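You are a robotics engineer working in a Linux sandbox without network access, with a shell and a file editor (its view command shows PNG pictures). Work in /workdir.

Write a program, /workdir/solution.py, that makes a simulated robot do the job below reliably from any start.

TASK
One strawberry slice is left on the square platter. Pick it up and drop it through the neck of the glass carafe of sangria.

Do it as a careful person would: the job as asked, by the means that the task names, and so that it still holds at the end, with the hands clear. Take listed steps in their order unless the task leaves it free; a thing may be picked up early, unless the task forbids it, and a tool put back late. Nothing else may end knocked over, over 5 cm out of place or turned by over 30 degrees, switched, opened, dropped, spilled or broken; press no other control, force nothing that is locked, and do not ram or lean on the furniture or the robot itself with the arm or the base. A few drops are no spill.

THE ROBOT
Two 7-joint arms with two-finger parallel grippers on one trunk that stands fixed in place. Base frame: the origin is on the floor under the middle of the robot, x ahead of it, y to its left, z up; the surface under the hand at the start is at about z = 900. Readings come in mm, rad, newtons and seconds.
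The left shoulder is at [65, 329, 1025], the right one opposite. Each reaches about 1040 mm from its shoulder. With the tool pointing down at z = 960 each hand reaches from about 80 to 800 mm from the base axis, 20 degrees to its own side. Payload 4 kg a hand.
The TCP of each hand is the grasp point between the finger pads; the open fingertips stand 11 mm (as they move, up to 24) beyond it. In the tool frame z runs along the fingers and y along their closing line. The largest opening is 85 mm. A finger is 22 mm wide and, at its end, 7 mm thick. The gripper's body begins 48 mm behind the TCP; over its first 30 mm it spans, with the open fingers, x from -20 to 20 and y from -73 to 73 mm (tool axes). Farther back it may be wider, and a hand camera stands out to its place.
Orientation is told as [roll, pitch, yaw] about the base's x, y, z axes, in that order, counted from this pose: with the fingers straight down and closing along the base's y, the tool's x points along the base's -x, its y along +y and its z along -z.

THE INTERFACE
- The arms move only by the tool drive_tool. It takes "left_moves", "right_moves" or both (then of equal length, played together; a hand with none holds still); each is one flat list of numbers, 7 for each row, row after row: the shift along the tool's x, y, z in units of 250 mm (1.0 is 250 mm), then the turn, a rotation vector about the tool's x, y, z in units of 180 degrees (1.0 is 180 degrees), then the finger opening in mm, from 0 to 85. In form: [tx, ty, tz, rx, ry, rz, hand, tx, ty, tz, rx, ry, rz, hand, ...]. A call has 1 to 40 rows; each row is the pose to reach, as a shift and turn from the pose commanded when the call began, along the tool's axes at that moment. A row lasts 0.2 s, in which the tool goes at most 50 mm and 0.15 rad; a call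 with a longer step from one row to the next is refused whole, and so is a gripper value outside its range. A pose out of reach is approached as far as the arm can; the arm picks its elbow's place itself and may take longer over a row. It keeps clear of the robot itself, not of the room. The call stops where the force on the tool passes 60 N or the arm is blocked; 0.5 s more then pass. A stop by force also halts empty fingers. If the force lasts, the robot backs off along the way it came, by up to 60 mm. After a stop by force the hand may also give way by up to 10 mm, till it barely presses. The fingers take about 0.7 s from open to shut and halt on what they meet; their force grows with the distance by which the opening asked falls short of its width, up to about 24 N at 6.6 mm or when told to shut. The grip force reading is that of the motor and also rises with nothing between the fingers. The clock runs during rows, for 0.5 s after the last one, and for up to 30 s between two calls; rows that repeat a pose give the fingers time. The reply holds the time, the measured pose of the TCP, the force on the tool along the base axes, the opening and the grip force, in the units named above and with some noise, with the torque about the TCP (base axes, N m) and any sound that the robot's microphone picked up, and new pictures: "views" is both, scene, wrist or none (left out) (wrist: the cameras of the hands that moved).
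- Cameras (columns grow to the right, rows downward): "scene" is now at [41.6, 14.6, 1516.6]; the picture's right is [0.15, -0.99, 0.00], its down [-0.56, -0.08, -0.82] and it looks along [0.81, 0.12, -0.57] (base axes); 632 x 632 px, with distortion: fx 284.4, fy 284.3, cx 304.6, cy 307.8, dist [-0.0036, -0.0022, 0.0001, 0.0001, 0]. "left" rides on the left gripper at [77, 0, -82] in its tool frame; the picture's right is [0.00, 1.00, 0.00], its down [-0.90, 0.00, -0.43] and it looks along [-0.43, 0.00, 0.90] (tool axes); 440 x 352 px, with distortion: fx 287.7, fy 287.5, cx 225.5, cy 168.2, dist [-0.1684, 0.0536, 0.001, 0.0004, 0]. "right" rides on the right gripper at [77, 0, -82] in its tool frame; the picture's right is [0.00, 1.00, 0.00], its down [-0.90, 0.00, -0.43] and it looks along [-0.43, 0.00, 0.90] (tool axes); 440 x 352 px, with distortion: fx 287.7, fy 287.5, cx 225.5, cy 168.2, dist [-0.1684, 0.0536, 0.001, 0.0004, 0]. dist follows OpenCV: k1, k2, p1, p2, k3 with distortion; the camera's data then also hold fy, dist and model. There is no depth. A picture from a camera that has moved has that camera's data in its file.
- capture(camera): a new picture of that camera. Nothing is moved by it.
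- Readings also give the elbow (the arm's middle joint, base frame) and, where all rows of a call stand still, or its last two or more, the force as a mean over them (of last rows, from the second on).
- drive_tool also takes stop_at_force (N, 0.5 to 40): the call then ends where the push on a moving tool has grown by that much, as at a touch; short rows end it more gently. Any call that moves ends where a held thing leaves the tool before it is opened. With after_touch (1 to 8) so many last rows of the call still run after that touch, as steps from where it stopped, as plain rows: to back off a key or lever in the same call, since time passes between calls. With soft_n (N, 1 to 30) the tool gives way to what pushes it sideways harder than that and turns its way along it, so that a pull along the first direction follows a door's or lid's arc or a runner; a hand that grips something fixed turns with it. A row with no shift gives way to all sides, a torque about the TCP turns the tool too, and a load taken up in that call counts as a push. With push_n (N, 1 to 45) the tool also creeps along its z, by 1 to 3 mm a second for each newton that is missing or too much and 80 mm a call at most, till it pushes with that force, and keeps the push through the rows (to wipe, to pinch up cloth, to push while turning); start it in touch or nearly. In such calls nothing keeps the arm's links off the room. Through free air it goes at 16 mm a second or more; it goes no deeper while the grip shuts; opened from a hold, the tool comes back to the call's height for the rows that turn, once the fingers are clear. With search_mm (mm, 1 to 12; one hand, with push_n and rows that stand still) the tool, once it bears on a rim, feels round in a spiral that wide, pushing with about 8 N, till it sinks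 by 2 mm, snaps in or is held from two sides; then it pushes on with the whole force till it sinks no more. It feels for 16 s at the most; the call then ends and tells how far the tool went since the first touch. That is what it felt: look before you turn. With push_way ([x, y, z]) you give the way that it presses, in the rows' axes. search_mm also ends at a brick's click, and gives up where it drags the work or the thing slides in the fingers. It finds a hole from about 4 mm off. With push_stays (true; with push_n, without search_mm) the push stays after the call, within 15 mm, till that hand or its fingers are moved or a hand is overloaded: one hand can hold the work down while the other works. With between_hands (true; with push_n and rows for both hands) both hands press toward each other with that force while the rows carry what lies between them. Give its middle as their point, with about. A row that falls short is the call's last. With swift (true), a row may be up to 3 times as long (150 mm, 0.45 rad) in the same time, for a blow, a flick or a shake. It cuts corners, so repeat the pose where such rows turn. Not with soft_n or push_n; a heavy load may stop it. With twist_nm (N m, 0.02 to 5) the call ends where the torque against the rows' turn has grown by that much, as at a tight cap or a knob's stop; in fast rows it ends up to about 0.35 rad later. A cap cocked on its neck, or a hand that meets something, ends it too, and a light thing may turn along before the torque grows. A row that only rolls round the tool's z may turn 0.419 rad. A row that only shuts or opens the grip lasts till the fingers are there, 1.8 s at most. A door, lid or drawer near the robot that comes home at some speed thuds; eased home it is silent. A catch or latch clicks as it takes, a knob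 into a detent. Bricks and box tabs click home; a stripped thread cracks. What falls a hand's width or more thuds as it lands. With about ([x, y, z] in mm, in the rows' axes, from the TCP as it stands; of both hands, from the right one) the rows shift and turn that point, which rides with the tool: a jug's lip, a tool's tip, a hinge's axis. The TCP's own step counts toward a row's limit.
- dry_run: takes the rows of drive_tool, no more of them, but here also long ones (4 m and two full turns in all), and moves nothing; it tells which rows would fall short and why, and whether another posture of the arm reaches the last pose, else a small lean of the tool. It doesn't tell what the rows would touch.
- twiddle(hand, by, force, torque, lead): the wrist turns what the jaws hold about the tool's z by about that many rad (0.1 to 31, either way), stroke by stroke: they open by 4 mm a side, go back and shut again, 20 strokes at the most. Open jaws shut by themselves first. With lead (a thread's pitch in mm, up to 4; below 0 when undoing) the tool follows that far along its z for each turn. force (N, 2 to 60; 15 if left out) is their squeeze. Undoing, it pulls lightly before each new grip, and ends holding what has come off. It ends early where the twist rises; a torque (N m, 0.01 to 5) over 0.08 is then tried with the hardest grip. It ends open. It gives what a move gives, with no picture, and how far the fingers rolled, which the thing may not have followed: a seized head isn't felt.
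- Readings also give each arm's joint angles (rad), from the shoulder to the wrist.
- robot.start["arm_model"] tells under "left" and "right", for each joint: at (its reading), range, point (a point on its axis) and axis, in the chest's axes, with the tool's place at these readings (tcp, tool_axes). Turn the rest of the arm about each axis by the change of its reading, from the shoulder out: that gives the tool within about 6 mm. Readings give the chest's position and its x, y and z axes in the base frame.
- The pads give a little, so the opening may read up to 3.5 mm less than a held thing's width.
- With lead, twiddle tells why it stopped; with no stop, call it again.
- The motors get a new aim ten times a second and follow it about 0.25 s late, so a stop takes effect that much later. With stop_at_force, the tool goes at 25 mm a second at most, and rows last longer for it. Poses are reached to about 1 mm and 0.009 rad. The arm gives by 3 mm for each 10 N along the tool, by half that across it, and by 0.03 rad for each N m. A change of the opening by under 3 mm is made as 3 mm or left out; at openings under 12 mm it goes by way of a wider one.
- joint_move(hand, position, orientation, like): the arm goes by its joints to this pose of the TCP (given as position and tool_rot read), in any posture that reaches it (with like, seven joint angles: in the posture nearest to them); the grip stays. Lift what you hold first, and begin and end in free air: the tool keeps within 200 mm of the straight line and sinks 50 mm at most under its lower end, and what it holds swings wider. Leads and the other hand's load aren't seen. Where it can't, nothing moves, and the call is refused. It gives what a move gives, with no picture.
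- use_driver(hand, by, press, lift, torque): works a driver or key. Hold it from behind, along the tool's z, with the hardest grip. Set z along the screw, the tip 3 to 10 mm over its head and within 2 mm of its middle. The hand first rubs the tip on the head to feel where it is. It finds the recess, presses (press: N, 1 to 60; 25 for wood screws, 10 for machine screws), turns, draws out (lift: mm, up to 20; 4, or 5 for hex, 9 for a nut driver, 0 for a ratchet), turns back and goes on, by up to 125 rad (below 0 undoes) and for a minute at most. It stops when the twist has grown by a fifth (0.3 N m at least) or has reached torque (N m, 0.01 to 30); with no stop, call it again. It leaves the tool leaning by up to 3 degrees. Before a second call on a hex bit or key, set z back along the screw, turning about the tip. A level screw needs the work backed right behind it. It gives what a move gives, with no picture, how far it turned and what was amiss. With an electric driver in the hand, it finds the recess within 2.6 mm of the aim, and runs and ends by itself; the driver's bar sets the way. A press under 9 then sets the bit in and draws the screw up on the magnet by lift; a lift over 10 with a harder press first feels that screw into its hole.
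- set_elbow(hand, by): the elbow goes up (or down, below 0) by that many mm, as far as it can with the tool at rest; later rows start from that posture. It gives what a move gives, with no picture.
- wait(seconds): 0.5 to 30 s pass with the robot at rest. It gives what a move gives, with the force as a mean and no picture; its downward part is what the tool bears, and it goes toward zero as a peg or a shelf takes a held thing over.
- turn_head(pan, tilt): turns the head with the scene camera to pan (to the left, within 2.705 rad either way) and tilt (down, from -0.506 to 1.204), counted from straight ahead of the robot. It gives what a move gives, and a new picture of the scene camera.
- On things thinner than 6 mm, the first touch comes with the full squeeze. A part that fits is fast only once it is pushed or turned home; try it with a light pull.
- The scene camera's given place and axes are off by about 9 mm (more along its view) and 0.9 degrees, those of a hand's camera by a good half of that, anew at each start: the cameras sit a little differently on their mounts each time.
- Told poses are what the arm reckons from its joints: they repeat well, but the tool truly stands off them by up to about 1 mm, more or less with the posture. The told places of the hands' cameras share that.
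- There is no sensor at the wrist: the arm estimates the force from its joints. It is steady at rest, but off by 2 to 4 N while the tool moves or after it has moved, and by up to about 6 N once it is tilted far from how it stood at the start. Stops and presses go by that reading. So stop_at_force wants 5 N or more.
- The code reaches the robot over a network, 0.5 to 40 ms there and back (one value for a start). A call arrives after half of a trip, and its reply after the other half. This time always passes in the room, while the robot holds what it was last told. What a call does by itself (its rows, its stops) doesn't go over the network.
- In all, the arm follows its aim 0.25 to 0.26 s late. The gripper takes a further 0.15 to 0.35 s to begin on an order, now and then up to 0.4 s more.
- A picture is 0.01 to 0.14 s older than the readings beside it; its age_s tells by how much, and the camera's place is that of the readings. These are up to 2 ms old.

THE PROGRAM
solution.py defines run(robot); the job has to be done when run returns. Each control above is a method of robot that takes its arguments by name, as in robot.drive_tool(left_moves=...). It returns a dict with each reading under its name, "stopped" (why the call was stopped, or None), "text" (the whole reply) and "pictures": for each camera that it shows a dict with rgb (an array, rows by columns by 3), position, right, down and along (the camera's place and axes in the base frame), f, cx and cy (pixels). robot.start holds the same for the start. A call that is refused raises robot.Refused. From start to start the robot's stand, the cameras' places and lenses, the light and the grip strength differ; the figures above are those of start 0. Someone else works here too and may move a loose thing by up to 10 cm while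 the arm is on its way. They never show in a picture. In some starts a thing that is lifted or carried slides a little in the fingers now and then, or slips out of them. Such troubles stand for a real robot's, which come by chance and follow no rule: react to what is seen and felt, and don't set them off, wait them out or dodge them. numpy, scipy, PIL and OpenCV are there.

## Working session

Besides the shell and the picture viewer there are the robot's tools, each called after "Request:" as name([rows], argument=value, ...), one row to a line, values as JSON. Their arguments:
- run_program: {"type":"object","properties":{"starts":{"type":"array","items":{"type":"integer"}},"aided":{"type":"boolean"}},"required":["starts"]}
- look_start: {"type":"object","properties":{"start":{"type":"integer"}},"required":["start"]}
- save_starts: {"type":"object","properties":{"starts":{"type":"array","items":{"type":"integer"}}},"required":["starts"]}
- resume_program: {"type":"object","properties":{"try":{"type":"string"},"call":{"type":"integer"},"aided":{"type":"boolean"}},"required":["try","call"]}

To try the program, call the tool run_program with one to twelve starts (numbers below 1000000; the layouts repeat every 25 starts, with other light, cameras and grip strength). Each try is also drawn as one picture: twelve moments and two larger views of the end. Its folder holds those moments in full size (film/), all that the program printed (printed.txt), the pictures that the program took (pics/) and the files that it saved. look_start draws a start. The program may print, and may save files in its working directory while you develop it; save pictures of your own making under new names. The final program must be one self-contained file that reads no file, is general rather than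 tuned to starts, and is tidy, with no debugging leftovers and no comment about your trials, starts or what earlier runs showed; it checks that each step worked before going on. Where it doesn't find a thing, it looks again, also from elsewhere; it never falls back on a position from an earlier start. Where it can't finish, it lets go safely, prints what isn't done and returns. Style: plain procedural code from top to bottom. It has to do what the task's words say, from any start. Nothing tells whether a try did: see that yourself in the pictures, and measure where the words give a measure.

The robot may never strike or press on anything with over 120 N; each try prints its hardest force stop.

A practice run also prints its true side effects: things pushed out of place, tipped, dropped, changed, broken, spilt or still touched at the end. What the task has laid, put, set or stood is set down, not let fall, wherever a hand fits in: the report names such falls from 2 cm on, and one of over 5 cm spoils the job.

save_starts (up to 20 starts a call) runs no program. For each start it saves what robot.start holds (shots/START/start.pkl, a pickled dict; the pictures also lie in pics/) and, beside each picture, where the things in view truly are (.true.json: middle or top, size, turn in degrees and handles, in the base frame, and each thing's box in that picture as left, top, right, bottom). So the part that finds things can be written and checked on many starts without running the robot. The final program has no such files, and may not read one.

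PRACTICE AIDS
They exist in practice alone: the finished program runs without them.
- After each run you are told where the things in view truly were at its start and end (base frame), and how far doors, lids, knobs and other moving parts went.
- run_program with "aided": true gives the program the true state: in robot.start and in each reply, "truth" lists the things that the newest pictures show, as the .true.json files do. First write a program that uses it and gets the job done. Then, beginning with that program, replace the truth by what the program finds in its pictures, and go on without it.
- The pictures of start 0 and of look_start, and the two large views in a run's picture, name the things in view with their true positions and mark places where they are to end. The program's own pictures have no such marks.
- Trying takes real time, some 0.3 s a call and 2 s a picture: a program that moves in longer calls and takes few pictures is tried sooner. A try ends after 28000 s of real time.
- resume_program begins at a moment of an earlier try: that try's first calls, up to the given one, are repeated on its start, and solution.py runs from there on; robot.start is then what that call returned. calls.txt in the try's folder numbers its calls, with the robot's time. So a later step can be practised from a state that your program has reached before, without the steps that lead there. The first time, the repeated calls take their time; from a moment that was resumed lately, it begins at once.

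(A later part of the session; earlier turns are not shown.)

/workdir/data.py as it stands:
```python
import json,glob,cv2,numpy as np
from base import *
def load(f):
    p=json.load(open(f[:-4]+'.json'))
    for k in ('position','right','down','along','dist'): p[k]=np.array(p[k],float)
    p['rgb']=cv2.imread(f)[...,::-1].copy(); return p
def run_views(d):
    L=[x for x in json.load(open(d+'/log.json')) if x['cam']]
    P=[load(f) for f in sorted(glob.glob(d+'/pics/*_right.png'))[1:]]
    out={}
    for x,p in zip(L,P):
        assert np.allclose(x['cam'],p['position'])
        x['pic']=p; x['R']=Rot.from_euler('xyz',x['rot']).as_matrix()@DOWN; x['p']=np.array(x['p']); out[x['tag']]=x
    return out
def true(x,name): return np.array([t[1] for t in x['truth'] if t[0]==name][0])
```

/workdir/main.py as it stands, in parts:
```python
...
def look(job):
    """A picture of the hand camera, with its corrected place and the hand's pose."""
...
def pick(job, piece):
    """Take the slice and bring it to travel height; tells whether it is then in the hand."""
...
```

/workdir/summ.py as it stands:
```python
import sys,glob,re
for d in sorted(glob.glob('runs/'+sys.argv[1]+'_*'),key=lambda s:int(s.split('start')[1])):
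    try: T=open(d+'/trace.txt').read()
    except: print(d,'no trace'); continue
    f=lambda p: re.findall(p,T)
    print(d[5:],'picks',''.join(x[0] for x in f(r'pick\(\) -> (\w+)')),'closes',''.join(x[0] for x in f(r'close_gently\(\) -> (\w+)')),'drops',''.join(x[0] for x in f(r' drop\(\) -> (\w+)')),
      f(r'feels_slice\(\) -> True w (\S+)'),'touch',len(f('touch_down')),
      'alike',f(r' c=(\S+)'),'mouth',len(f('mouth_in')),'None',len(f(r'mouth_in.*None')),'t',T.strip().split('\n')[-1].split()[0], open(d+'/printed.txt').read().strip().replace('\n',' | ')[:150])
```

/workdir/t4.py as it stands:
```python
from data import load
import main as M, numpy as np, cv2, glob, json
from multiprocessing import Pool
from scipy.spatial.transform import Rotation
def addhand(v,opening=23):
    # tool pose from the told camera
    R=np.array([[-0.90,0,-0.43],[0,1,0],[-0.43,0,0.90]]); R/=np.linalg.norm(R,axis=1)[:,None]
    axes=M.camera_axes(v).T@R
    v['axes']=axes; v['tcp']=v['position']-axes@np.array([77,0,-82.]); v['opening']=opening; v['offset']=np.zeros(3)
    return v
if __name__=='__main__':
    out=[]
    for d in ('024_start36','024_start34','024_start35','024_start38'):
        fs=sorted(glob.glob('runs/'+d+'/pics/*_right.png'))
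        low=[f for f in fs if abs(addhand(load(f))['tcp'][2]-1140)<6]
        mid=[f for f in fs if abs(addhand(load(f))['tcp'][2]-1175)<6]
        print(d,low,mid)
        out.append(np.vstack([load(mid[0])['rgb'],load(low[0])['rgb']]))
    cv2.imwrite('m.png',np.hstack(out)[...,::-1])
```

Request:
run_program(starts=[30,31,32,33,34,35,36,37,38,39,40,41], aided=true)

```text
start 30: the program ran to its end; ended at 218 s after 186 calls; force stops 0; side effects: none; picture: runs/025_start30/film.png
truly, at the start (base frame, mm): strawberry slice middle [420.0, -2.0, 911.0], turned -90.0 degrees; sangria carafe middle [660.0, 0.0, 1009.0], turned -90.0 degrees; red wine bottle middle [604.0, 320.0, 1049.0], turned -102.0 degrees; brandy cap middle [725.0, -274.0, 1126.0], turned -137.0 degrees; brandy bottle middle [725.0, -274.0, 1017.0], turned -137.0 degrees; wooden spoon middle [552.0, 600.0, 908.0], turned 92.0 degrees; square platter middle [420.0, 0.0, 914.0], turned -90.0 degrees
truly, at the end (base frame, mm): strawberry slice middle [694.0, 21.0, 1025.0], turned -170.0 degrees; sangria carafe middle [660.0, 0.0, 1009.0], turned -90.0 degrees; strawberry slice middle [666.0, -6.0, 1036.0], turned 119.0 degrees; orange slice middle [658.0, 10.0, 1029.0], turned -52.0 degrees; red wine bottle middle [604.0, 320.0, 1049.0], turned -102.0 degrees; brandy cap middle [725.0, -274.0, 1126.0], turned -137.0 degrees; square platter middle [420.0, 0.0, 914.0], turned -90.0 degrees; brandy bottle middle [725.0, -274.0, 1017.0], turned -137.0 degrees; wooden spoon middle [552.0, 600.0, 908.0], turned 92.0 degrees
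truly, parts that move: serving drawer slides from 0 (shut) to 400 (open) mm: 0 at the start, 0 to 0 on the way, 0 at the end
put at [-73. -80.   0.] 1.66
Done: the slice is in the carafe.

start 31: the program ran to its end; ended at 334 s after 297 calls; force stops 0; side effects: none; picture: runs/025_start31/film.png
truly, at the start (base frame, mm): strawberry slice middle [420.0, 48.0, 911.0], turned -90.0 degrees; sangria carafe middle [660.0, 50.0, 1009.0], turned -90.0 degrees; red wine bottle middle [604.0, 370.0, 1049.0], turned -102.0 degrees; square platter middle [420.0, 50.0, 914.0], turned -90.0 degrees; brandy cap middle [725.0, -224.0, 1126.0], turned -137.0 degrees; brandy bottle middle [725.0, -224.0, 1017.0], turned -137.0 degrees; wooden spoon middle [552.0, 650.0, 908.0], turned 92.0 degrees; serving drawer middle [476.0, 115.0, 761.0], slid to 0.0 (shut 0.0, open 400.0)
truly, at the end (base frame, mm): strawberry slice middle [666.0, 54.0, 1050.0], turned -134.0 degrees; sangria carafe middle [660.0, 50.0, 1009.0], turned -90.0 degrees; strawberry slice middle [656.0, 51.0, 1043.0], turned 29.0 degrees; strawberry slice middle [665.0, 43.0, 1036.0], turned 117.0 degrees; orange slice middle [659.0, 60.0, 1029.0], turned -52.0 degrees; strawberry slice middle [662.0, 84.0, 1021.0], turned -87.0 degrees; apple wedge middle [693.0, 62.0, 1012.0], turned 46.0 degrees; red wine bottle middle [604.0, 370.0, 1049.0], turned -102.0 degrees; brandy cap middle [725.0, -224.0, 1126.0], turned -137.0 degrees; square platter middle [420.0, 50.0, 914.0], turned -90.0 degrees; brandy bottle middle [725.0, -224.0, 1017.0], turned -137.0 degrees; wooden spoon middle [552.0, 650.0, 908.0], turned 92.0 degrees; serving drawer middle [476.0, 115.0, 761.0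], slid to 0.0 (shut 0.0, open 400.0)
truly, parts that move: serving drawer slides from 0 (shut) to 400 (open) mm: 0 at the start, 0 to 0 on the way, 0 at the end
put at [  3. -89.   0.] 1.31
Done: the slice is in the carafe.

start 32: the program ran to its end; ended at 473 s after 415 calls; force stops 0; side effects: none; picture: runs/025_start32/film.png
truly, at the start (base frame, mm): strawberry slice middle [420.0, -52.0, 911.0], turned -90.0 degrees; sangria carafe middle [660.0, -50.0, 1009.0], turned -90.0 degrees; red wine bottle middle [604.0, 270.0, 1049.0], turned -102.0 degrees; brandy cap middle [725.0, -324.0, 1126.0], turned -137.0 degrees; square platter middle [420.0, -50.0, 914.0], turned -90.0 degrees; wooden spoon middle [552.0, 550.0, 908.0], turned 92.0 degrees; brandy bottle middle [725.0, -324.0, 1017.0], turned -137.0 degrees; apple wedge middle [700.0, 510.0, 911.0], turned 0.0 degrees; orange slice middle [664.0, 567.0, 909.0], turned 75.0 degrees; garnish dish middle [700.0, 550.0, 916.0], turned -90.0 degrees
truly, at the end (base frame, mm): strawberry slice middle [659.0, -46.0, 1050.0], turned 173.0 degrees; sangria carafe middle [660.0, -50.0, 1009.0], turned -90.0 degrees; strawberry slice middle [656.0, -49.0, 1043.0], turned 29.0 degrees; strawberry slice middle [665.0, -57.0, 1036.0], turned 118.0 degrees; orange slice middle [659.0, -40.0, 1029.0], turned -52.0 degrees; strawberry slice middle [662.0, -15.0, 1021.0], turned -87.0 degrees; red wine bottle middle [604.0, 270.0, 1049.0], turned -102.0 degrees; brandy cap middle [725.0, -324.0, 1126.0], turned -137.0 degrees; square platter middle [420.0, -50.0, 914.0], turned -90.0 degrees; brandy bottle middle [725.0, -324.0, 1017.0], turned -137.0 degrees; wooden spoon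 middle [552.0, 550.0, 908.0], turned 92.0 degrees; apple wedge middle [700.0, 510.0, 911.0], turned 0.0 degrees; orange slice middle [664.0, 567.0, 909.0], turned 75.0 degrees; serving drawer middle [476.0, 15.0, 761.0], slid to 0.0 (shut 0.0, open 400.0); garnish dish middle [700.0, 550.0, 916.0], turned -90.0 degrees
truly, parts that move: serving drawer slides from 0 (shut) to 400 (open) mm: 0 at the start, 0 to 0 on the way, 0 at the end
put at [-28.  74.   0.] -0.46
Done: the slice is in the carafe.

start 33: the program ran to its end; ended at 232 s after 194 calls; force stops 0; side effects: none; picture: runs/025_start33/film.png
truly, at the start (base frame, mm): strawberry slice middle [420.0, -2.0, 911.0], turned -90.0 degrees; sangria carafe middle [660.0, 0.0, 1009.0], turned -90.0 degrees; red wine bottle middle [604.0, 320.0, 1049.0], turned -102.0 degrees; brandy cap middle [725.0, -274.0, 1126.0], turned -137.0 degrees; brandy bottle middle [725.0, -274.0, 1017.0], turned -137.0 degrees; wooden spoon middle [552.0, 600.0, 908.0], turned 92.0 degrees; square platter middle [420.0, 0.0, 914.0], turned -90.0 degrees
truly, at the end (base frame, mm): strawberry slice middle [689.0, 29.0, 1024.0], turned -146.0 degrees; sangria carafe middle [660.0, 0.0, 1009.0], turned -90.0 degrees; strawberry slice middle [665.0, -7.0, 1036.0], turned 117.0 degrees; orange slice middle [659.0, 10.0, 1029.0], turned -52.0 degrees; red wine bottle middle [604.0, 320.0, 1049.0], turned -102.0 degrees; brandy cap middle [725.0, -274.0, 1126.0], turned -137.0 degrees; square platter middle [420.0, 0.0, 914.0], turned -90.0 degrees; brandy bottle middle [725.0, -274.0, 1017.0], turned -137.0 degrees; wooden spoon middle [552.0, 600.0, 908.0], turned 92.0 degrees
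truly, parts that move: serving drawer slides from 0 (shut) to 400 (open) mm: 0 at the start, 0 to 0 on the way, 0 at the end
put at [-118.   27.    0.] 1.03
Done: the slice is in the carafe.

start 34: the program ran to its end; ended at 319 s after 276 calls; force stops 0; side effects: none; picture: runs/025_start34/film.png
truly, at the start (base frame, mm): strawberry slice middle [420.0, 48.0, 911.0], turned -90.0 degrees; sangria carafe middle [660.0, 50.0, 1009.0], turned -90.0 degrees; red wine bottle middle [604.0, 370.0, 1049.0], turned -102.0 degrees; square platter middle [420.0, 50.0, 914.0], turned -90.0 degrees; brandy cap middle [725.0, -224.0, 1126.0], turned -137.0 degrees; brandy bottle middle [725.0, -224.0, 1017.0], turned -137.0 degrees; wooden spoon middle [552.0, 650.0, 908.0], turned 92.0 degrees; serving drawer middle [476.0, 115.0, 761.0], slid to 0.0 (shut 0.0, open 400.0)
truly, at the end (base frame, mm): strawberry slice middle [665.0, 50.0, 1051.0], turned -148.0 degrees; sangria carafe middle [660.0, 50.0, 1009.0], turned -90.0 degrees; strawberry slice middle [657.0, 52.0, 1043.0], turned 26.0 degrees; strawberry slice middle [665.0, 44.0, 1036.0], turned 117.0 degrees; orange slice middle [659.0, 60.0, 1029.0], turned -52.0 degrees; strawberry slice middle [662.0, 84.0, 1021.0], turned -87.0 degrees; red wine bottle middle [604.0, 370.0, 1049.0], turned -102.0 degrees; brandy cap middle [725.0, -224.0, 1126.0], turned -137.0 degrees; square platter middle [420.0, 50.0, 914.0], turned -90.0 degrees; brandy bottle middle [725.0, -224.0, 1017.0], turned -137.0 degrees; wooden spoon middle [552.0, 650.0, 908.0], turned 92.0 degrees; serving drawer middle [476.0, 115.0, 761.0], slid to 0.0 (shut 0.0, open 400.0)
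truly, parts that move: serving drawer slides from 0 (shut) to 400 (open) mm: 0 at the start, 0 to 0 on the way, 0 at the end; corkscrew lever turns from 0 (shut) to 130 (open) degrees: 0 at the start, 0 to 0 on the way, 0 at the end
put at [114.  20.   0.] 1.15
Done: the slice is in the carafe.

start 35: the program ran to its end; ended at 344 s after 304 calls; force stops 0; side effects: none; picture: runs/025_start35/film.png
truly, at the start (base frame, mm): strawberry slice middle [420.0, -52.0, 911.0], turned -90.0 degrees; sangria carafe middle [660.0, -50.0, 1009.0], turned -90.0 degrees; red wine bottle middle [604.0, 270.0, 1049.0], turned -102.0 degrees; brandy cap middle [725.0, -324.0, 1126.0], turned -137.0 degrees; square platter middle [420.0, -50.0, 914.0], turned -90.0 degrees; wooden spoon middle [552.0, 550.0, 908.0], turned 92.0 degrees; brandy bottle middle [725.0, -324.0, 1017.0], turned -137.0 degrees; apple wedge middle [700.0, 510.0, 911.0], turned 0.0 degrees; orange slice middle [664.0, 567.0, 909.0], turned 75.0 degrees; garnish dish middle [700.0, 550.0, 916.0], turned -90.0 degrees
truly, at the end (base frame, mm): strawberry slice middle [663.0, -51.0, 1051.0], turned -158.0 degrees; sangria carafe middle [660.0, -50.0, 1009.0], turned -90.0 degrees; strawberry slice middle [657.0, -48.0, 1043.0], turned 28.0 degrees; strawberry slice middle [665.0, -57.0, 1036.0], turned 118.0 degrees; orange slice middle [659.0, -40.0, 1029.0], turned -52.0 degrees; strawberry slice middle [662.0, -16.0, 1021.0], turned -87.0 degrees; red wine bottle middle [604.0, 270.0, 1049.0], turned -102.0 degrees; brandy cap middle [725.0, -324.0, 1126.0], turned -137.0 degrees; square platter middle [420.0, -50.0, 914.0], turned -90.0 degrees; brandy bottle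 middle [725.0, -324.0, 1017.0], turned -137.0 degrees; wooden spoon middle [552.0, 550.0, 908.0], turned 92.0 degrees; apple wedge middle [700.0, 510.0, 911.0], turned 0.0 degrees; orange slice middle [664.0, 567.0, 909.0], turned 75.0 degrees; garnish dish middle [700.0, 550.0, 916.0], turned -90.0 degrees; serving drawer middle [476.0, 15.0, 761.0], slid to 0.0 (shut 0.0, open 400.0)
truly, parts that move: serving drawer slides from 0 (shut) to 400 (open) mm: 0 at the start, 0 to 0 on the way, 0 at the end
put at [ 90. -59.   0.] -0.97
Done: the slice is in the carafe.

start 36: the program ran to its end; ended at 330 s after 285 calls; force stops 0; side effects: none; picture: runs/025_start36/film.png
truly, at the start (base frame, mm): strawberry slice middle [420.0, -2.0, 911.0], turned -90.0 degrees; sangria carafe middle [660.0, 0.0, 1009.0], turned -90.0 degrees; red wine bottle middle [604.0, 320.0, 1049.0], turned -102.0 degrees; brandy cap middle [725.0, -274.0, 1126.0], turned -137.0 degrees; brandy bottle middle [725.0, -274.0, 1017.0], turned -137.0 degrees; wooden spoon middle [552.0, 600.0, 908.0], turned 92.0 degrees; square platter middle [420.0, 0.0, 914.0], turned -90.0 degrees
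truly, at the end (base frame, mm): strawberry slice middle [662.0, 3.0, 1050.0], turned -147.0 degrees; sangria carafe middle [660.0, 0.0, 1009.0], turned -90.0 degrees; strawberry slice middle [657.0, 1.0, 1043.0], turned 29.0 degrees; strawberry slice middle [665.0, -7.0, 1036.0], turned 118.0 degrees; orange slice middle [659.0, 10.0, 1029.0], turned -52.0 degrees; strawberry slice middle [662.0, 34.0, 1021.0], turned -87.0 degrees; red wine bottle middle [604.0, 320.0, 1049.0], turned -102.0 degrees; brandy cap middle [725.0, -274.0, 1126.0], turned -137.0 degrees; square platter middle [420.0, 0.0, 914.0], turned -90.0 degrees; brandy bottle middle [725.0, -274.0, 1017.0], turned -137.0 degrees; wooden spoon middle [552.0, 600.0, 908.0], turned 92.0 degrees
truly, parts that move: serving drawer slides from 0 (shut) to 400 (open) mm: 0 at the start, 0 to 0 on the way, 0 at the end
put at [-16.  80.   0.] -0.4
Done: the slice is in the carafe.

start 37: the program ran to its end; ended at 215 s after 187 calls; force stops 0; side effects: none; picture: runs/025_start37/film.png
truly, at the start (base frame, mm): strawberry slice middle [420.0, 48.0, 911.0], turned -90.0 degrees; sangria carafe middle [660.0, 50.0, 1009.0], turned -90.0 degrees; red wine bottle middle [604.0, 370.0, 1049.0], turned -102.0 degrees; square platter middle [420.0, 50.0, 914.0], turned -90.0 degrees; brandy cap middle [725.0, -224.0, 1126.0], turned -137.0 degrees; brandy bottle middle [725.0, -224.0, 1017.0], turned -137.0 degrees; wooden spoon middle [552.0, 650.0, 908.0], turned 92.0 degrees; serving drawer middle [476.0, 115.0, 761.0], slid to 0.0 (shut 0.0, open 400.0)
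truly, at the end (base frame, mm): strawberry slice middle [668.0, 56.0, 1050.0], turned -141.0 degrees; sangria carafe middle [660.0, 50.0, 1009.0], turned -90.0 degrees; strawberry slice middle [656.0, 51.0, 1043.0], turned 28.0 degrees; strawberry slice middle [665.0, 43.0, 1036.0], turned 117.0 degrees; orange slice middle [658.0, 60.0, 1029.0], turned -52.0 degrees; strawberry slice middle [662.0, 84.0, 1021.0], turned -87.0 degrees; red wine bottle middle [604.0, 370.0, 1049.0], turned -102.0 degrees; brandy cap middle [725.0, -224.0, 1126.0], turned -137.0 degrees; square platter middle [420.0, 50.0, 914.0], turned -90.0 degrees; brandy bottle middle [725.0, -224.0, 1017.0], turned -137.0 degrees; wooden spoon middle [552.0, 650.0, 908.0], turned 92.0 degrees; serving drawer middle [476.0, 115.0, 761.0], slid to 0.0 (shut 0.0, open 400.0)
truly, parts that move: serving drawer slides from 0 (shut) to 400 (open) mm: 0 at the start, 0 to 0 on the way, 0 at the end
put at [ 38. -90.   0.] 1.02
Done: the slice is in the carafe.

start 38: the program ran to its end; ended at 221 s after 187 calls; force stops 0; side effects: none; picture: runs/025_start38/film.png
truly, at the start (base frame, mm): strawberry slice middle [420.0, -52.0, 911.0], turned -90.0 degrees; sangria carafe middle [660.0, -50.0, 1009.0], turned -90.0 degrees; red wine bottle middle [604.0, 270.0, 1049.0], turned -102.0 degrees; brandy cap middle [725.0, -324.0, 1126.0], turned -137.0 degrees; square platter middle [420.0, -50.0, 914.0], turned -90.0 degrees; wooden spoon middle [552.0, 550.0, 908.0], turned 92.0 degrees; brandy bottle middle [725.0, -324.0, 1017.0], turned -137.0 degrees; apple wedge middle [700.0, 510.0, 911.0], turned 0.0 degrees; orange slice middle [664.0, 567.0, 909.0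], turned 75.0 degrees; garnish dish middle [700.0, 550.0, 916.0], turned -90.0 degrees
truly, at the end (base frame, mm): strawberry slice middle [666.0, -46.0, 1050.0], turned -153.0 degrees; sangria carafe middle [660.0, -50.0, 1009.0], turned -90.0 degrees; strawberry slice middle [656.0, -48.0, 1043.0], turned 28.0 degrees; strawberry slice middle [665.0, -57.0, 1036.0], turned 117.0 degrees; orange slice middle [658.0, -40.0, 1029.0], turned -52.0 degrees; strawberry slice middle [662.0, -16.0, 1021.0], turned -87.0 degrees; red wine bottle middle [604.0, 270.0, 1049.0], turned -102.0 degrees; brandy cap middle [725.0, -324.0, 1126.0], turned -137.0 degrees; square platter middle [420.0, -50.0, 914.0], turned -90.0 degrees; brandy bottle middle [725.0, -324.0, 1017.0], turned -137.0 degrees; wooden spoon middle [552.0, 550.0, 908.0], turned 92.0 degrees; apple wedge middle [700.0, 510.0, 911.0], turned 0.0 degrees; orange slice middle [664.0, 567.0, 909.0], turned 75.0 degrees; garnish dish middle [700.0, 550.0, 916.0], turned -90.0 degrees; serving drawer middle [476.0, 15.0, 761.0], slid to 0.0 (shut 0.0, open 400.0)
truly, parts that move: serving drawer slides from 0 (shut) to 400 (open) mm: 0 at the start, 0 to 0 on the way, 0 at the end
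put at [-12.  82.   0.] -0.16
Done: the slice is in the carafe.

start 39: the program ran to its end; ended at 626 s after 567 calls; force stops 0; side effects: none; picture: runs/025_start39/film.png
truly, at the start (base frame, mm): strawberry slice middle [420.0, -2.0, 911.0], turned -90.0 degrees; sangria carafe middle [660.0, 0.0, 1009.0], turned -90.0 degrees; red wine bottle middle [604.0, 320.0, 1049.0], turned -102.0 degrees; brandy cap middle [725.0, -274.0, 1126.0], turned -137.0 degrees; brandy bottle middle [725.0, -274.0, 1017.0], turned -137.0 degrees; wooden spoon middle [552.0, 600.0, 908.0], turned 92.0 degrees; square platter middle [420.0, 0.0, 914.0], turned -90.0 degrees
truly, at the end (base frame, mm): strawberry slice middle [688.0, 29.0, 1024.0], turned -160.0 degrees; sangria carafe middle [660.0, 0.0, 1009.0], turned -90.0 degrees; strawberry slice middle [665.0, -7.0, 1036.0], turned 118.0 degrees; orange slice middle [658.0, 10.0, 1029.0], turned -52.0 degrees; red wine bottle middle [604.0, 320.0, 1049.0], turned -102.0 degrees; brandy cap middle [725.0, -274.0, 1126.0], turned -137.0 degrees; square platter middle [420.0, 0.0, 914.0], turned -90.0 degrees; brandy bottle middle [725.0, -274.0, 1017.0], turned -137.0 degrees; wooden spoon middle [552.0, 600.0, 908.0], turned 92.0 degrees
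truly, parts that move: serving drawer slides from 0 (shut) to 400 (open) mm: 0 at the start, 0 to 0 on the way, 0 at the end; corkscrew worm turns from 0 (shut) to 90 (open) degrees: -0 at the start, -0 to -0 on the way, -0 at the end
put at [103. -16.   0.] 1.74
Done: the slice is in the carafe.

start 40: the program ran to its end; ended at 469 s after 409 calls; force stops 0; side effects: none; picture: runs/025_start40/film.png
truly, at the start (base frame, mm): strawberry slice middle [420.0, 48.0, 911.0], turned -90.0 degrees; sangria carafe middle [660.0, 50.0, 1009.0], turned -90.0 degrees; red wine bottle middle [604.0, 370.0, 1049.0], turned -102.0 degrees; square platter middle [420.0, 50.0, 914.0], turned -90.0 degrees; brandy cap middle [725.0, -224.0, 1126.0], turned -137.0 degrees; brandy bottle middle [725.0, -224.0, 1017.0], turned -137.0 degrees; wooden spoon middle [552.0, 650.0, 908.0], turned 92.0 degrees; serving drawer middle [476.0, 115.0, 761.0], slid to 0.0 (shut 0.0, open 400.0)
truly, at the end (base frame, mm): strawberry slice middle [664.0, 87.0, 1032.0], turned -131.0 degrees; sangria carafe middle [660.0, 50.0, 1009.0], turned -90.0 degrees; red wine bottle middle [604.0, 370.0, 1049.0], turned -102.0 degrees; strawberry slice middle [658.0, 52.0, 1042.0], turned 35.0 degrees; strawberry slice middle [665.0, 44.0, 1036.0], turned 118.0 degrees; brandy cap middle [725.0, -224.0, 1126.0], turned -137.0 degrees; orange slice middle [659.0, 61.0, 1028.0], turned -52.0 degrees; square platter middle [420.0, 50.0, 914.0], turned -90.0 degrees; brandy bottle middle [725.0, -224.0, 1017.0], turned -137.0 degrees; wooden spoon middle [552.0, 650.0, 908.0], turned 92.0 degrees; serving drawer middle [476.0, 115.0, 761.0], slid to 0.0 (shut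 0.0, open 400.0)
truly, parts that move: serving drawer slides from 0 (shut) to 400 (open) mm: 0 at the start, 0 to 0 on the way, 0 at the end; corkscrew worm turns from 0 (shut) to 90 (open) degrees: -0 at the start, -0 to -0 on the way, -0 at the end
put at [-32. 111.   0.] 0.66
Not done: the slice was not seen to go into the carafe, as no slice that can be picked up is in sight.

start 41: the program ran to its end; ended at 431 s after 381 calls; force stops 0; side effects: none; picture: runs/025_start41/film.png
truly, at the start (base frame, mm): strawberry slice middle [420.0, -52.0, 911.0], turned -90.0 degrees; sangria carafe middle [660.0, -50.0, 1009.0], turned -90.0 degrees; red wine bottle middle [604.0, 270.0, 1049.0], turned -102.0 degrees; brandy cap middle [725.0, -324.0, 1126.0], turned -137.0 degrees; square platter middle [420.0, -50.0, 914.0], turned -90.0 degrees; wooden spoon middle [552.0, 550.0, 908.0], turned 92.0 degrees; brandy bottle middle [725.0, -324.0, 1017.0], turned -137.0 degrees; apple wedge middle [700.0, 510.0, 911.0], turned 0.0 degrees; orange slice middle [664.0, 567.0, 909.0], turned 75.0 degrees; garnish dish middle [700.0, 550.0, 916.0], turned -90.0 degrees
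truly, at the end (base frame, mm): strawberry slice middle [668.0, -42.0, 1050.0], turned -146.0 degrees; sangria carafe middle [660.0, -50.0, 1009.0], turned -90.0 degrees; strawberry slice middle [656.0, -48.0, 1043.0], turned 27.0 degrees; strawberry slice middle [665.0, -57.0, 1036.0], turned 118.0 degrees; orange slice middle [659.0, -40.0, 1029.0], turned -52.0 degrees; red wine bottle middle [604.0, 270.0, 1049.0], turned -102.0 degrees; brandy cap middle [725.0, -324.0, 1126.0], turned -137.0 degrees; square platter middle [420.0, -50.0, 914.0], turned -90.0 degrees; brandy bottle middle [725.0, -324.0, 1017.0], turned -137.0 degrees; wooden spoon middle [552.0, 550.0, 908.0], turned 92.0 degrees; apple wedge middle [700.0, 510.0, 911.0], turned 0.0 degrees; orange slice middle [664.0, 567.0, 909.0], turned 75.0 degrees; serving drawer middle [476.0, 15.0, 761.0], slid to 0.0 (shut 0.0, open 400.0); garnish dish middle [700.0, 550.0, 916.0], turned -90.0 degrees
truly, parts that move: serving drawer slides from 0 (shut) to 400 (open) mm: 0 at the start, 0 to 0 on the way, 0 at the end
put at [  54. -107.    0.] -0.13
Done: the slice is in the carafe.
```

```bash
cd /workdir && python3 summ.py 025
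```

```text
025_start30 picks TT closes TT drops T ['23.21', '23.35'] touch 3 alike ['0.74', '0.07'] mouth 3 None 0 t 217.6 put at [-73. -80.   0.] 1.66 | Done: the slice is in the carafe.
025_start31 picks TFT closes TTT drops T ['23.18', '23.05', '23.32'] touch 6 alike ['0.84', '0.22'] mouth 3 None 0 t 334.0 put at [  3. -89.   0.] 1.31 | Done: the slice is in the carafe.
025_start32 picks TFFT closes TTTT drops T ['23.12', '22.15', '22.20', '24.29', '24.29'] touch 9 alike ['0.33', '0.22'] mouth 3 None 0 t 473.5 put at [-28.  74.   0.] -0.46 | Done: the slice is in the carafe.
025_start33 picks TT closes TT drops T ['22.82', '22.99', '22.99'] touch 3 alike ['0.50', '-0.08'] mouth 3 None 0 t 232.2 put at [-118.   27.    0.] 1.03 | Done: the slice is in the carafe.
025_start34 picks TFT closes TTT drops T ['23.03', '23.12', '23.09'] touch 6 alike ['0.75', '0.05'] mouth 5 None 0 t 318.7 put at [114.  20.   0.] 1.15 | Done: the slice is in the carafe.
025_start35 picks TFT closes TTT drops T ['22.65', '22.50', '22.66', '22.66'] touch 6 alike ['0.55', '0.21'] mouth 5 None 0 t 343.9 put at [ 90. -59.   0.] -0.97 | Done: the slice is in the carafe.
025_start36 picks TFT closes TTT drops T ['22.82', '22.76', '22.43', '22.43'] touch 6 alike ['0.47', '0.39'] mouth 3 None 0 t 330.5 put at [-16.  80.   0.] -0.4 | Done: the slice is in the carafe.
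025_start37 picks TT closes TT drops T ['22.60', '22.63'] touch 4 alike ['0.94', '-0.12'] mouth 3 None 0 t 214.8 put at [ 38. -90.   0.] 1.02 | Done: the slice is in the carafe.
025_start38 picks TT closes TT drops T ['23.31', '23.39'] touch 4 alike ['0.71', '0.01'] mouth 3 None 0 t 220.8 put at [-12.  82.   0.] -0.16 | Done: the slice is in the carafe.
025_start39 picks TFFTT closes TFTTT drops FT ['22.58', '22.40', '24.98', '22.61'] touch 11 alike ['0.71', '-0.35'] mouth 7 None 0 t 626.0 put at [103. -16.   0.] 1.74 | Done: the slice is in the carafe.
025_start40 picks TFFT closes TFT drops F ['22.67', '22.29'] touch 8 alike ['-0.30'] mouth 3 None 0 t 469.4 put at [-32. 111.   0.] 0.66 | Not done: the slice was not seen to go into the carafe, as no slice that can be picked up is in sight.
025_start41 picks TFT closes TFT drops T ['22.44', '21.53'] touch 7 alike ['0.84', '0.06'] mouth 4 None 0 t 430.6 put at [  54. -107.    0.] -0.13 | Done: the slice is in the carafe.
```

```bash
cd /workdir && for s in 31 34 36 40; do echo == $s; awk '/pick\(\) -> True/{f=1} f' runs/025_start$s/trace.txt | grep -v "feels_slice() -> False" | awk '/plan_grasp/{n++} n>=2' | sed 's/q\[[^]]*\]//; s/, (.sangr.*//; s/stopped in row/STOP/; s/(right hand).*//' | cut -c1-150 | awk '{print} /pick\(\)/{exit}'; done; grep -n "alike\|between\|feels_slice() -> True\|holds" runs/025_start40/trace.txt | tail -12
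```

```text
== 31
 132.2 plan_grasp() -> {up=[0.0, 0.2, 1.0] hold=[0.0, -0.0, 21.5]} 
 133.2 drive([422.6, -24.5, 966.4] M 30) -> None [422.7, -24.5, 966.3]  
 133.9 look() -> . [('straw', [421.0, -40.0, 915.0], 19)
 133.9 camera_offset() -> [-7.9, -2.6, 0.3] 
 135.6 look() -> . [('straw', [421.0, -40.0, 915.0], 19)
 135.6 slices_in([422.6, -36.1, 914.7] 55 0.50 [0.0, 0.2, 1.0]) -> [{top=[423.9, -33.1, 914.0] width=25.90 heading=-1.17 misfit=4.40 pale=0.11 streaks
 136.3 drive([423.9, -23.6, 955.9] M 30) -> None [424.1, -24.3, 955.8]  
 137.8 drive([423.9, -27.4, 939.4] M 4) -> None [424.1, -26.6, 939.1]  
 139.7 drive([423.9, -35.8, 902.3] M 2) -> None [423.5, -28.6, 932.8]  STOP 7 
 140.4 drive([423.5, -28.1, 935.0] M 30) -> None [423.3, -27.6, 935.2]  
 140.4 touch_down([423.9, -29.1, 931.6]) -> None 
 141.1 look() -> . [('straw', [421.0, -40.0, 915.0], 19)
 141.1 slices_in([423.9, -32.2, 917.8] 55 0.50 [0.0, 0.2, 1.0]) -> [{top=[423.6, -32.6, 917.9] width=23.00 heading=-1.88 misfit=5.04 pale=0.20 streaks
 143.0 drive([423.4, -27.7, 935.0] M 4) -> None [423.5, -27.8, 934.9]  
 144.3 drive([423.4, -36.1, 897.9] M 2) -> None [424.1, -29.3, 934.0]  STOP 4 
 145.0 drive([424.1, -28.8, 936.2] M 30) -> None [424.0, -28.2, 936.1]  
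 145.0 touch_down([423.4, -29.5, 927.2]) -> None 
 209.4 feels_slice() -> True w 23.05 23.2
 209.4 close_gently() -> True 
 210.9 drive([424.0, -18.0, 979.5] M 10) -> None [424.3, -18.1, 979.8]  
 211.6 look() -> . [('straw', [422.0, -30.0, 959.0], 19)
 211.6 between_pads([0.0, -0.0, 21.5]) -> M red 0.22 corr 0.26
 214.7 holds_slice() -> False 
 216.5 drive([424.0, -12.4, 1003.9] M 30) -> None [423.6, -12.5, 1004.3]  
 218.9 drive([414.4, -43.9, 1189.0] M 30) -> None [414.6, -43.4, 1189.3]  
 218.9 pick() -> False 
== 34
 133.0 plan_grasp() -> {up=[-0.2, 0.0, 1.0] hold=[-0.0, -0.0, 21.5]} 
 134.0 drive([497.2, 74.2, 965.9] M 30) -> None [497.3, 74.3, 966.3]  
 134.7 look() -> . [('straw', [505.0, 73.0, 913.0], 15)
 134.7 camera_offset() -> [-4.1, 3.4, 7.9] 
 136.5 look() -> . [('straw', [505.0, 73.0, 913.0], 15)
 136.5 slices_in([507.8, 74.2, 914.0] 55 0.50 [-0.2, 0.0, 1.0]) -> [{top=[507.3, 74.7, 913.9] width=24.02 heading=-2.21 misfit=4 pale=0.43 streaks=0.1
 137.3 drive([498.7, 74.7, 956.0] M 30) -> None [498.7, 74.3, 955.7]  
 138.8 drive([502.1, 74.7, 939.4] M 4) -> None [501.7, 75.0, 939.5]  
 140.4 drive([509.8, 74.7, 902.1] M 2) -> None [502.5, 75.1, 934.6]  STOP 5 
 141.2 drive([502.0, 75.1, 936.9] M 30) -> None [502.2, 75.1, 936.4]  
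 141.2 touch_down([503.7, 74.7, 931.5]) -> None 
 141.9 look() -> . [('straw', [505.0, 72.0, 913.0], 15)
 141.9 slices_in([506.3, 74.7, 918.9] 55 0.50 [-0.2, 0.0, 1.0]) -> [{top=[509.2, 77.9, 919.4] width=22.46 heading=-2.20 misfit=4 pale=0.33 streaks=0.1
 142.8 drive([497.2, 75.1, 960.9] M 30) -> None [497.7, 74.9, 961.3]  
 143.5 drive([500.5, 77.9, 961.5] M 30) -> None [500.2, 78.1, 961.0]  
 145.1 drive([503.9, 77.9, 944.9] M 4) -> None [504.2, 77.5, 945.3]  
 147.4 drive([511.6, 77.9, 907.7] M 2) -> None [505.7, 78.3, 935.9]  STOP 9 
 148.1 drive([505.2, 78.3, 938.2] M 30) -> None [505.9, 78.0, 938.1]  
 148.1 touch_down([505.6, 77.9, 937.0]) -> None 
 148.8 look() -> . [('straw', [505.0, 72.0, 913.0], 15)
 148.8 slices_in([509.0, 77.9, 920.4] 55 0.50 [-0.2, 0.0, 1.0]) -> [{top=[509.6, 78.9, 920.5] width=22.23 heading=-2.21 misfit=4 pale=0.37 streaks=0.1
 150.7 drive([505.5, 78.0, 937.9] M 4) -> None [505.7, 78.1, 938.1]  
 152.1 drive([513.2, 78.0, 900.7] M 2) -> None [505.3, 78.1, 936.3]  STOP 4 
 152.8 drive([504.8, 78.1, 938.6] M 30) -> None [505.0, 77.7, 938.4]  
 152.8 touch_down([507.1, 78.0, 930.1]) -> None 
 201.9 feels_slice() -> True w 23.12 22.8
 201.9 close_gently() -> True 
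 203.4 drive([495.5, 78.6, 982.7] M 10) -> None [496.3, 77.6, 982.7]  
 204.1 look() -> . [('straw', [505.0, 72.0, 913.0], 15)
 204.1 between_pads([-0.0, -0.0, 21.5]) -> M red 0.00 corr -0.02
 207.3 holds_slice() -> False 
 209.1 drive([490.5, 78.6, 1007.1] M 30) -> None [490.2, 78.1, 1007.6]  
 211.1 drive([498.5, 64.4, 1189.0] M 30) -> None [498.0, 65.7, 1189.3]  
 211.1 pick() -> False 
== 36
 128.1 plan_grasp() -> {up=[0.0, -0.2, 1.0] hold=[0.0, 0.0, 21.5]} 
 129.1 drive([403.7, 72.9, 966.3] M 30) -> None [402.9, 72.7, 966.0]  
 129.8 look() -> . [('straw', [400.0, 84.0, 913.0], 12)
 129.8 camera_offset() -> [-6.0, -1.5, 9.7] 
 131.6 look() -> . [('straw', [400.0, 84.0, 913.0], 12)
 131.6 slices_in([403.7, 81.6, 914.0] 55 0.50 [0.0, -0.2, 1.0]) -> [{top=[403.5, 81.6, 914.0] width=23.83 heading=2.80 misfit=4 pale=0.40 streaks=0.17
 132.3 drive([403.5, 74.5, 956.4] M 30) -> None [403.7, 74.4, 956.1]  
 133.8 drive([403.5, 77.3, 939.6] M 4) -> None [403.4, 77.5, 939.7]  
 135.6 drive([403.5, 83.6, 902.2] M 2) -> None [403.5, 78.0, 936.5]  STOP 6 
 136.3 drive([403.5, 77.6, 938.8] M 30) -> None [403.7, 77.3, 938.5]  
 136.3 touch_down([403.5, 78.7, 931.8]) -> None 
 137.0 look() -> . [('straw', [400.0, 84.0, 913.0], 12)
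 137.0 slices_in([403.5, 80.5, 920.8] 55 0.50 [0.0, -0.2, 1.0]) -> [{top=[409.4, 78.8, 920.5] width=22.03 heading=2.80 misfit=4 pale=0.38 streaks=0.18
 137.8 drive([403.7, 73.2, 963.2] M 30) -> None [404.3, 73.6, 963.6]  
 138.5 drive([409.4, 71.8, 962.9] M 30) -> None [409.1, 71.3, 962.0]  
 140.0 drive([409.4, 74.6, 946.2] M 4) -> None [409.2, 74.6, 946.2]  
 142.5 drive([409.4, 80.8, 908.7] M 2) -> None [409.6, 76.8, 935.4]  STOP 10 
 143.2 drive([409.6, 76.4, 937.7] M 30) -> None [409.5, 76.8, 937.4]  
 143.2 touch_down([409.4, 75.9, 938.3]) -> None 
 143.9 look() -> . [('straw', [400.0, 84.0, 913.0], 11)
 143.9 slices_in([409.4, 79.0, 919.5] 55 0.50 [0.0, -0.1, 1.0]) -> [{top=[409.2, 79.0, 919.5] width=22.13 heading=2.78 misfit=4 pale=0.38 streaks=0.17
 145.8 drive([409.5, 76.8, 937.4] M 4) -> None [409.5, 76.8, 937.4]  
 147.2 drive([409.5, 83.1, 899.9] M 2) -> None [409.8, 77.2, 935.5]  STOP 5 
 148.1 drive([409.8, 76.8, 937.8] M 30) -> None [409.4, 76.4, 937.7]  
 148.1 touch_down([409.5, 78.1, 929.5]) -> None 
 201.3 feels_slice() -> True w 22.76 22.8
 201.3 close_gently() -> True 
 202.8 drive([409.3, 68.9, 982.4] M 10) -> None [409.6, 69.3, 982.2]  
 203.5 look() -> . [('straw', [399.0, 83.0, 913.0], 10)
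 203.5 between_pads([0.0, 0.0, 21.5]) -> M red 0.19 corr -0.01
 206.6 holds_slice() -> False 
 208.7 drive([409.2, 64.9, 1007.1] M 30) -> None [408.8, 65.1, 1007.0]  
 211.6 drive([397.1, 72.8, 1189.0] M 30) -> None [397.3, 73.2, 1189.3]  
 211.6 pick() -> False 
== 40
 127.5 plan_grasp() -> {up=[0.0, -0.2, 1.0] hold=[-0.0, 0.0, 21.5]} 
 128.7 drive([387.9, 129.4, 966.1] M 30) -> None [388.0, 130.1, 966.3]  
 129.4 look() -> . [('straw', [385.0, 137.0, 914.0], 21)
 129.4 camera_offset() -> [-0.0, -3.4, -1.9] 
 131.0 look() -> . [('straw', [385.0, 137.0, 914.0], 21)
 131.0 slices_in([387.9, 138.9, 914.0] 55 0.50 [0.0, -0.2, 1.0]) -> [{top=[388.0, 138.6, 914.0] width=23.59 heading=-2.82 misfit=4 pale=0.43 streaks=0
 131.8 drive([388.0, 130.9, 956.2] M 30) -> None [387.9, 129.8, 955.9]  
 133.3 drive([388.0, 133.9, 939.5] M 4) -> None [388.0, 134.3, 940.1]  
 134.6 drive([388.0, 140.8, 902.2] M 2) -> None [387.9, 134.9, 938.2]  STOP 4 
 135.7 drive([387.9, 134.5, 940.5] M 30) -> None [388.0, 134.7, 940.3]  
 135.7 touch_down([388.0, 135.4, 931.7]) -> None 
 136.4 look() -> . [('straw', [385.0, 137.0, 914.0], 21)
 136.4 slices_in([388.0, 137.0, 922.4] 55 0.50 [0.0, -0.2, 1.0]) -> [{top=[389.3, 164.5, 926.9] width=23.42 heading=2.59 misfit=4 pale=0.66 streaks=0.
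 137.1 drive([388.0, 130.2, 964.9] M 30) -> None [388.6, 129.5, 965.3]  
 137.9 drive([389.3, 156.8, 969.2] M 30) -> None [389.6, 157.7, 968.9]  
 139.4 drive([389.3, 159.8, 952.5] M 4) -> None [389.0, 160.1, 952.8]  
 141.7 drive([389.3, 166.7, 915.1] M 2) -> None [389.4, 161.5, 944.3]  STOP 9 
 142.4 drive([389.4, 161.1, 946.6] M 30) -> None [388.6, 161.0, 945.5]  
 142.4 touch_down([389.3, 161.3, 944.6]) -> None 
 143.1 look() -> . [('straw', [385.0, 136.0, 914.0], 19)
 143.1 slices_in([389.3, 164.4, 927.8] 55 0.50 [0.0, -0.4, 0.9]) -> [] 
 144.7 drive([388.2, 153.0, 989.9] M 10) -> None [389.2, 152.5, 989.9]  
 146.1 drive([388.0, 148.4, 1014.4] M 30) -> None [387.8, 148.4, 1013.8]  
 148.0 drive([382.8, 131.3, 1189.0] M 30) -> None [382.6, 131.5, 1189.6]  
 148.0 pick() -> False 
46: 102.8 feels_slice() -> True w 22.67 22.8
50: 105.0 between_pads([0.0, 0.0, 21.5]) -> M red 0.75
51: 105.0 holds_slice() -> True 
201: 419.5 feels_slice() -> True w 22.29 22.0
205: 421.7 between_pads([-10.4, 0.0, 21.6]) -> M red 0.78 corr 0.71
206: 421.7 holds_slice() -> True 
211: 425.2 between_pads([-10.4, 0.0, 21.6]) -> M red 0.78 corr 0.93
212: 425.2 holds_slice() -> True 
224: 434.6 between_pads([-10.4, 0.0, 21.6]) -> M red 0.70 corr -0.30
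225: 434.6 between_pads([-10.4, 0.0, 21.6]) -> M red 0.78 corr -0.30
226: 434.6 alike(M) -> False c=-0.30
229: 440.6 between_pads([-10.4, 0.0, 21.6]) -> M red 0.75 corr -0.14
```

```bash
cd /workdir && python3 - <<'E'
import glob,re
for d in sorted(glob.glob('runs/025_*')):
    T=open(d+'/trace.txt').read().split('pick() -> ')
    out=[]
    for seg,nxt in zip(T[1:-1],T[2:]):
        p=re.findall(r'plan_grasp\(\) -> (.*)',seg); t=re.findall(r"look\(\) -> \. \[\('straw', (\[.*?\]), (\d+)",seg)
        out.append((p[-1].strip() if p else None, re.findall(r'close_gently\(\) -> (.)',seg), re.findall(r'red (\S+)',seg)[-1:], nxt[0], t[-1][0].split(',')[-1]))
    print(d[-2:]); [print('   ',o) for o in out]
E
cat > t10.py <<'E'
from data import load
import numpy as np, cv2, glob, sys
from t4 import addhand
def at(run,t):
    T=[l for l in open(f'runs/{run}/trace.txt') if ' look() ->' in l]
    fs=sorted(glob.glob(f'runs/{run}/pics/*_right.png'),key=lambda f:int(f.split('/')[-1].split('_')[0]))[1:]
    i=int(np.argmin([abs(float(l.split()[0])-t) for l in T])); return load(fs[i])
if __name__=='__main__':
    ims=[cv2.resize(at(a.split(':')[0],float(a.split(':')[1]))['rgb'][130:330,110:340],None,fx=1.8,fy=1.8) for a in sys.argv[1:]]
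    ims+=[ims[0]*0]*(-len(ims)%4)
    cv2.imwrite('m.png',np.vstack([np.hstack(ims[i:i+4]) for i in range(0,len(ims),4)])[...,::-1])
E
python3 t10.py 025_start40:136.4 025_start40:425.2 025_start40:434.6 025_start40:440.6 025_start31:141.1 025_start31:211.6 025_start34:148.8 025_start36:203.5
```

```text
30
    ('{up=[0.1, 0.1, 1.0] hold=[0.0, 0.0, 21.5]}', ['T'], ['0.72'], 'T', ' 958.0]')
31
    ('{up=[0.0, 0.2, 1.0] hold=[0.0, -0.0, 21.5]}', ['T'], ['0.22'], 'F', ' 959.0]')
    ('{up=[0.0, 0.0, 1.0] hold=[0.0, -0.0, 21.5]}', ['T'], ['0.82'], 'T', ' 956.0]')
32
    ('{up=[0.0, -0.1, 1.0] hold=[0.0, 0.0, 21.5]}', ['T'], ['0.00'], 'F', ' 911.0]')
    ('{up=[0.0, -0.1, 1.0] hold=[-10.4, 0.0, 21.6]}', ['T'], ['0.00'], 'F', ' 911.0]')
    ('{up=[0.0, -0.1, 1.0] hold=[-0.0, 0.0, 21.5]}', ['T'], ['0.71'], 'T', ' 956.0]')
33
    ('{up=[0.3, 0.0, 1.0] hold=[0.0, 0.0, 21.5]}', ['T'], ['0.76'], 'T', ' 958.0]')
34
    ('{up=[-0.2, 0.0, 1.0] hold=[-0.0, -0.0, 21.5]}', ['T'], ['0.00'], 'F', ' 913.0]')
    ('{up=[-0.2, 0.0, 1.0] hold=[-10.4, -0.0, 21.6]}', ['T'], ['0.78'], 'T', ' 952.0]')
35
    ('{up=[-0.2, 0.0, 1.0] hold=[-0.0, -0.0, 21.5]}', ['T'], ['0.00'], 'F', ' 913.0]')
    ('{up=[-0.2, 0.0, 1.0] hold=[-10.4, -0.0, 21.6]}', ['T'], ['0.78'], 'T', ' 951.0]')
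36
    ('{up=[0.0, -0.2, 1.0] hold=[0.0, 0.0, 21.5]}', ['T'], ['0.19'], 'F', ' 913.0]')
    ('{up=[0.0, -0.2, 1.0] hold=[-10.4, 0.0, 21.6]}', ['T'], ['0.84'], 'T', ' 955.0]')
37
    ('{up=[0.0, 0.2, 1.0] hold=[0.0, -0.0, 21.5]}', ['T'], ['0.59'], 'T', ' 959.0]')
38
    ('{up=[0.0, -0.2, 1.0] hold=[0.0, 0.0, 21.5]}', ['T'], ['0.85'], 'T', ' 957.0]')
39
    ('{up=[-0.2, 0.0, 1.0] hold=[-0.0, -0.0, 21.5]}', ['F'], [], 'F', ' 915.0]')
    ('{up=[-0.2, 0.0, 1.0] hold=[-10.4, -0.0, 21.6]}', ['T'], ['0.00'], 'F', ' 914.0]')
    ('{up=[-0.3, 0.0, 1.0] hold=[-0.0, -0.0, 21.5]}', ['T'], ['0.67'], 'T', ' 957.0]')
    ('{up=[-0.2, 0.0, 1.0] hold=[-0.0, -0.0, 21.5]}', ['T'], ['0.77'], 'T', ' 957.0]')
40
    ('{up=[0.0, -0.2, 1.0] hold=[-0.0, 0.0, 21.5]}', [], [], 'F', ' 914.0]')
    ('{up=[0.0, -0.2, 1.0] hold=[-0.0, 0.0, 21.5]}', ['F'], [], 'F', ' 914.0]')
    ('{up=[0.0, -0.1, 1.0] hold=[-10.4, 0.0, 21.6]}', ['T'], ['0.78'], 'T', ' 953.0]')
41
    ('{up=[0.0, 0.2, 1.0] hold=[-0.0, -0.0, 21.5]}', ['F'], [], 'F', ' 914.0]')
    ('{up=[0.0, 0.2, 1.0] hold=[-0.0, -0.0, 21.5]}', ['T'], ['0.69'], 'T', ' 958.0]')
```

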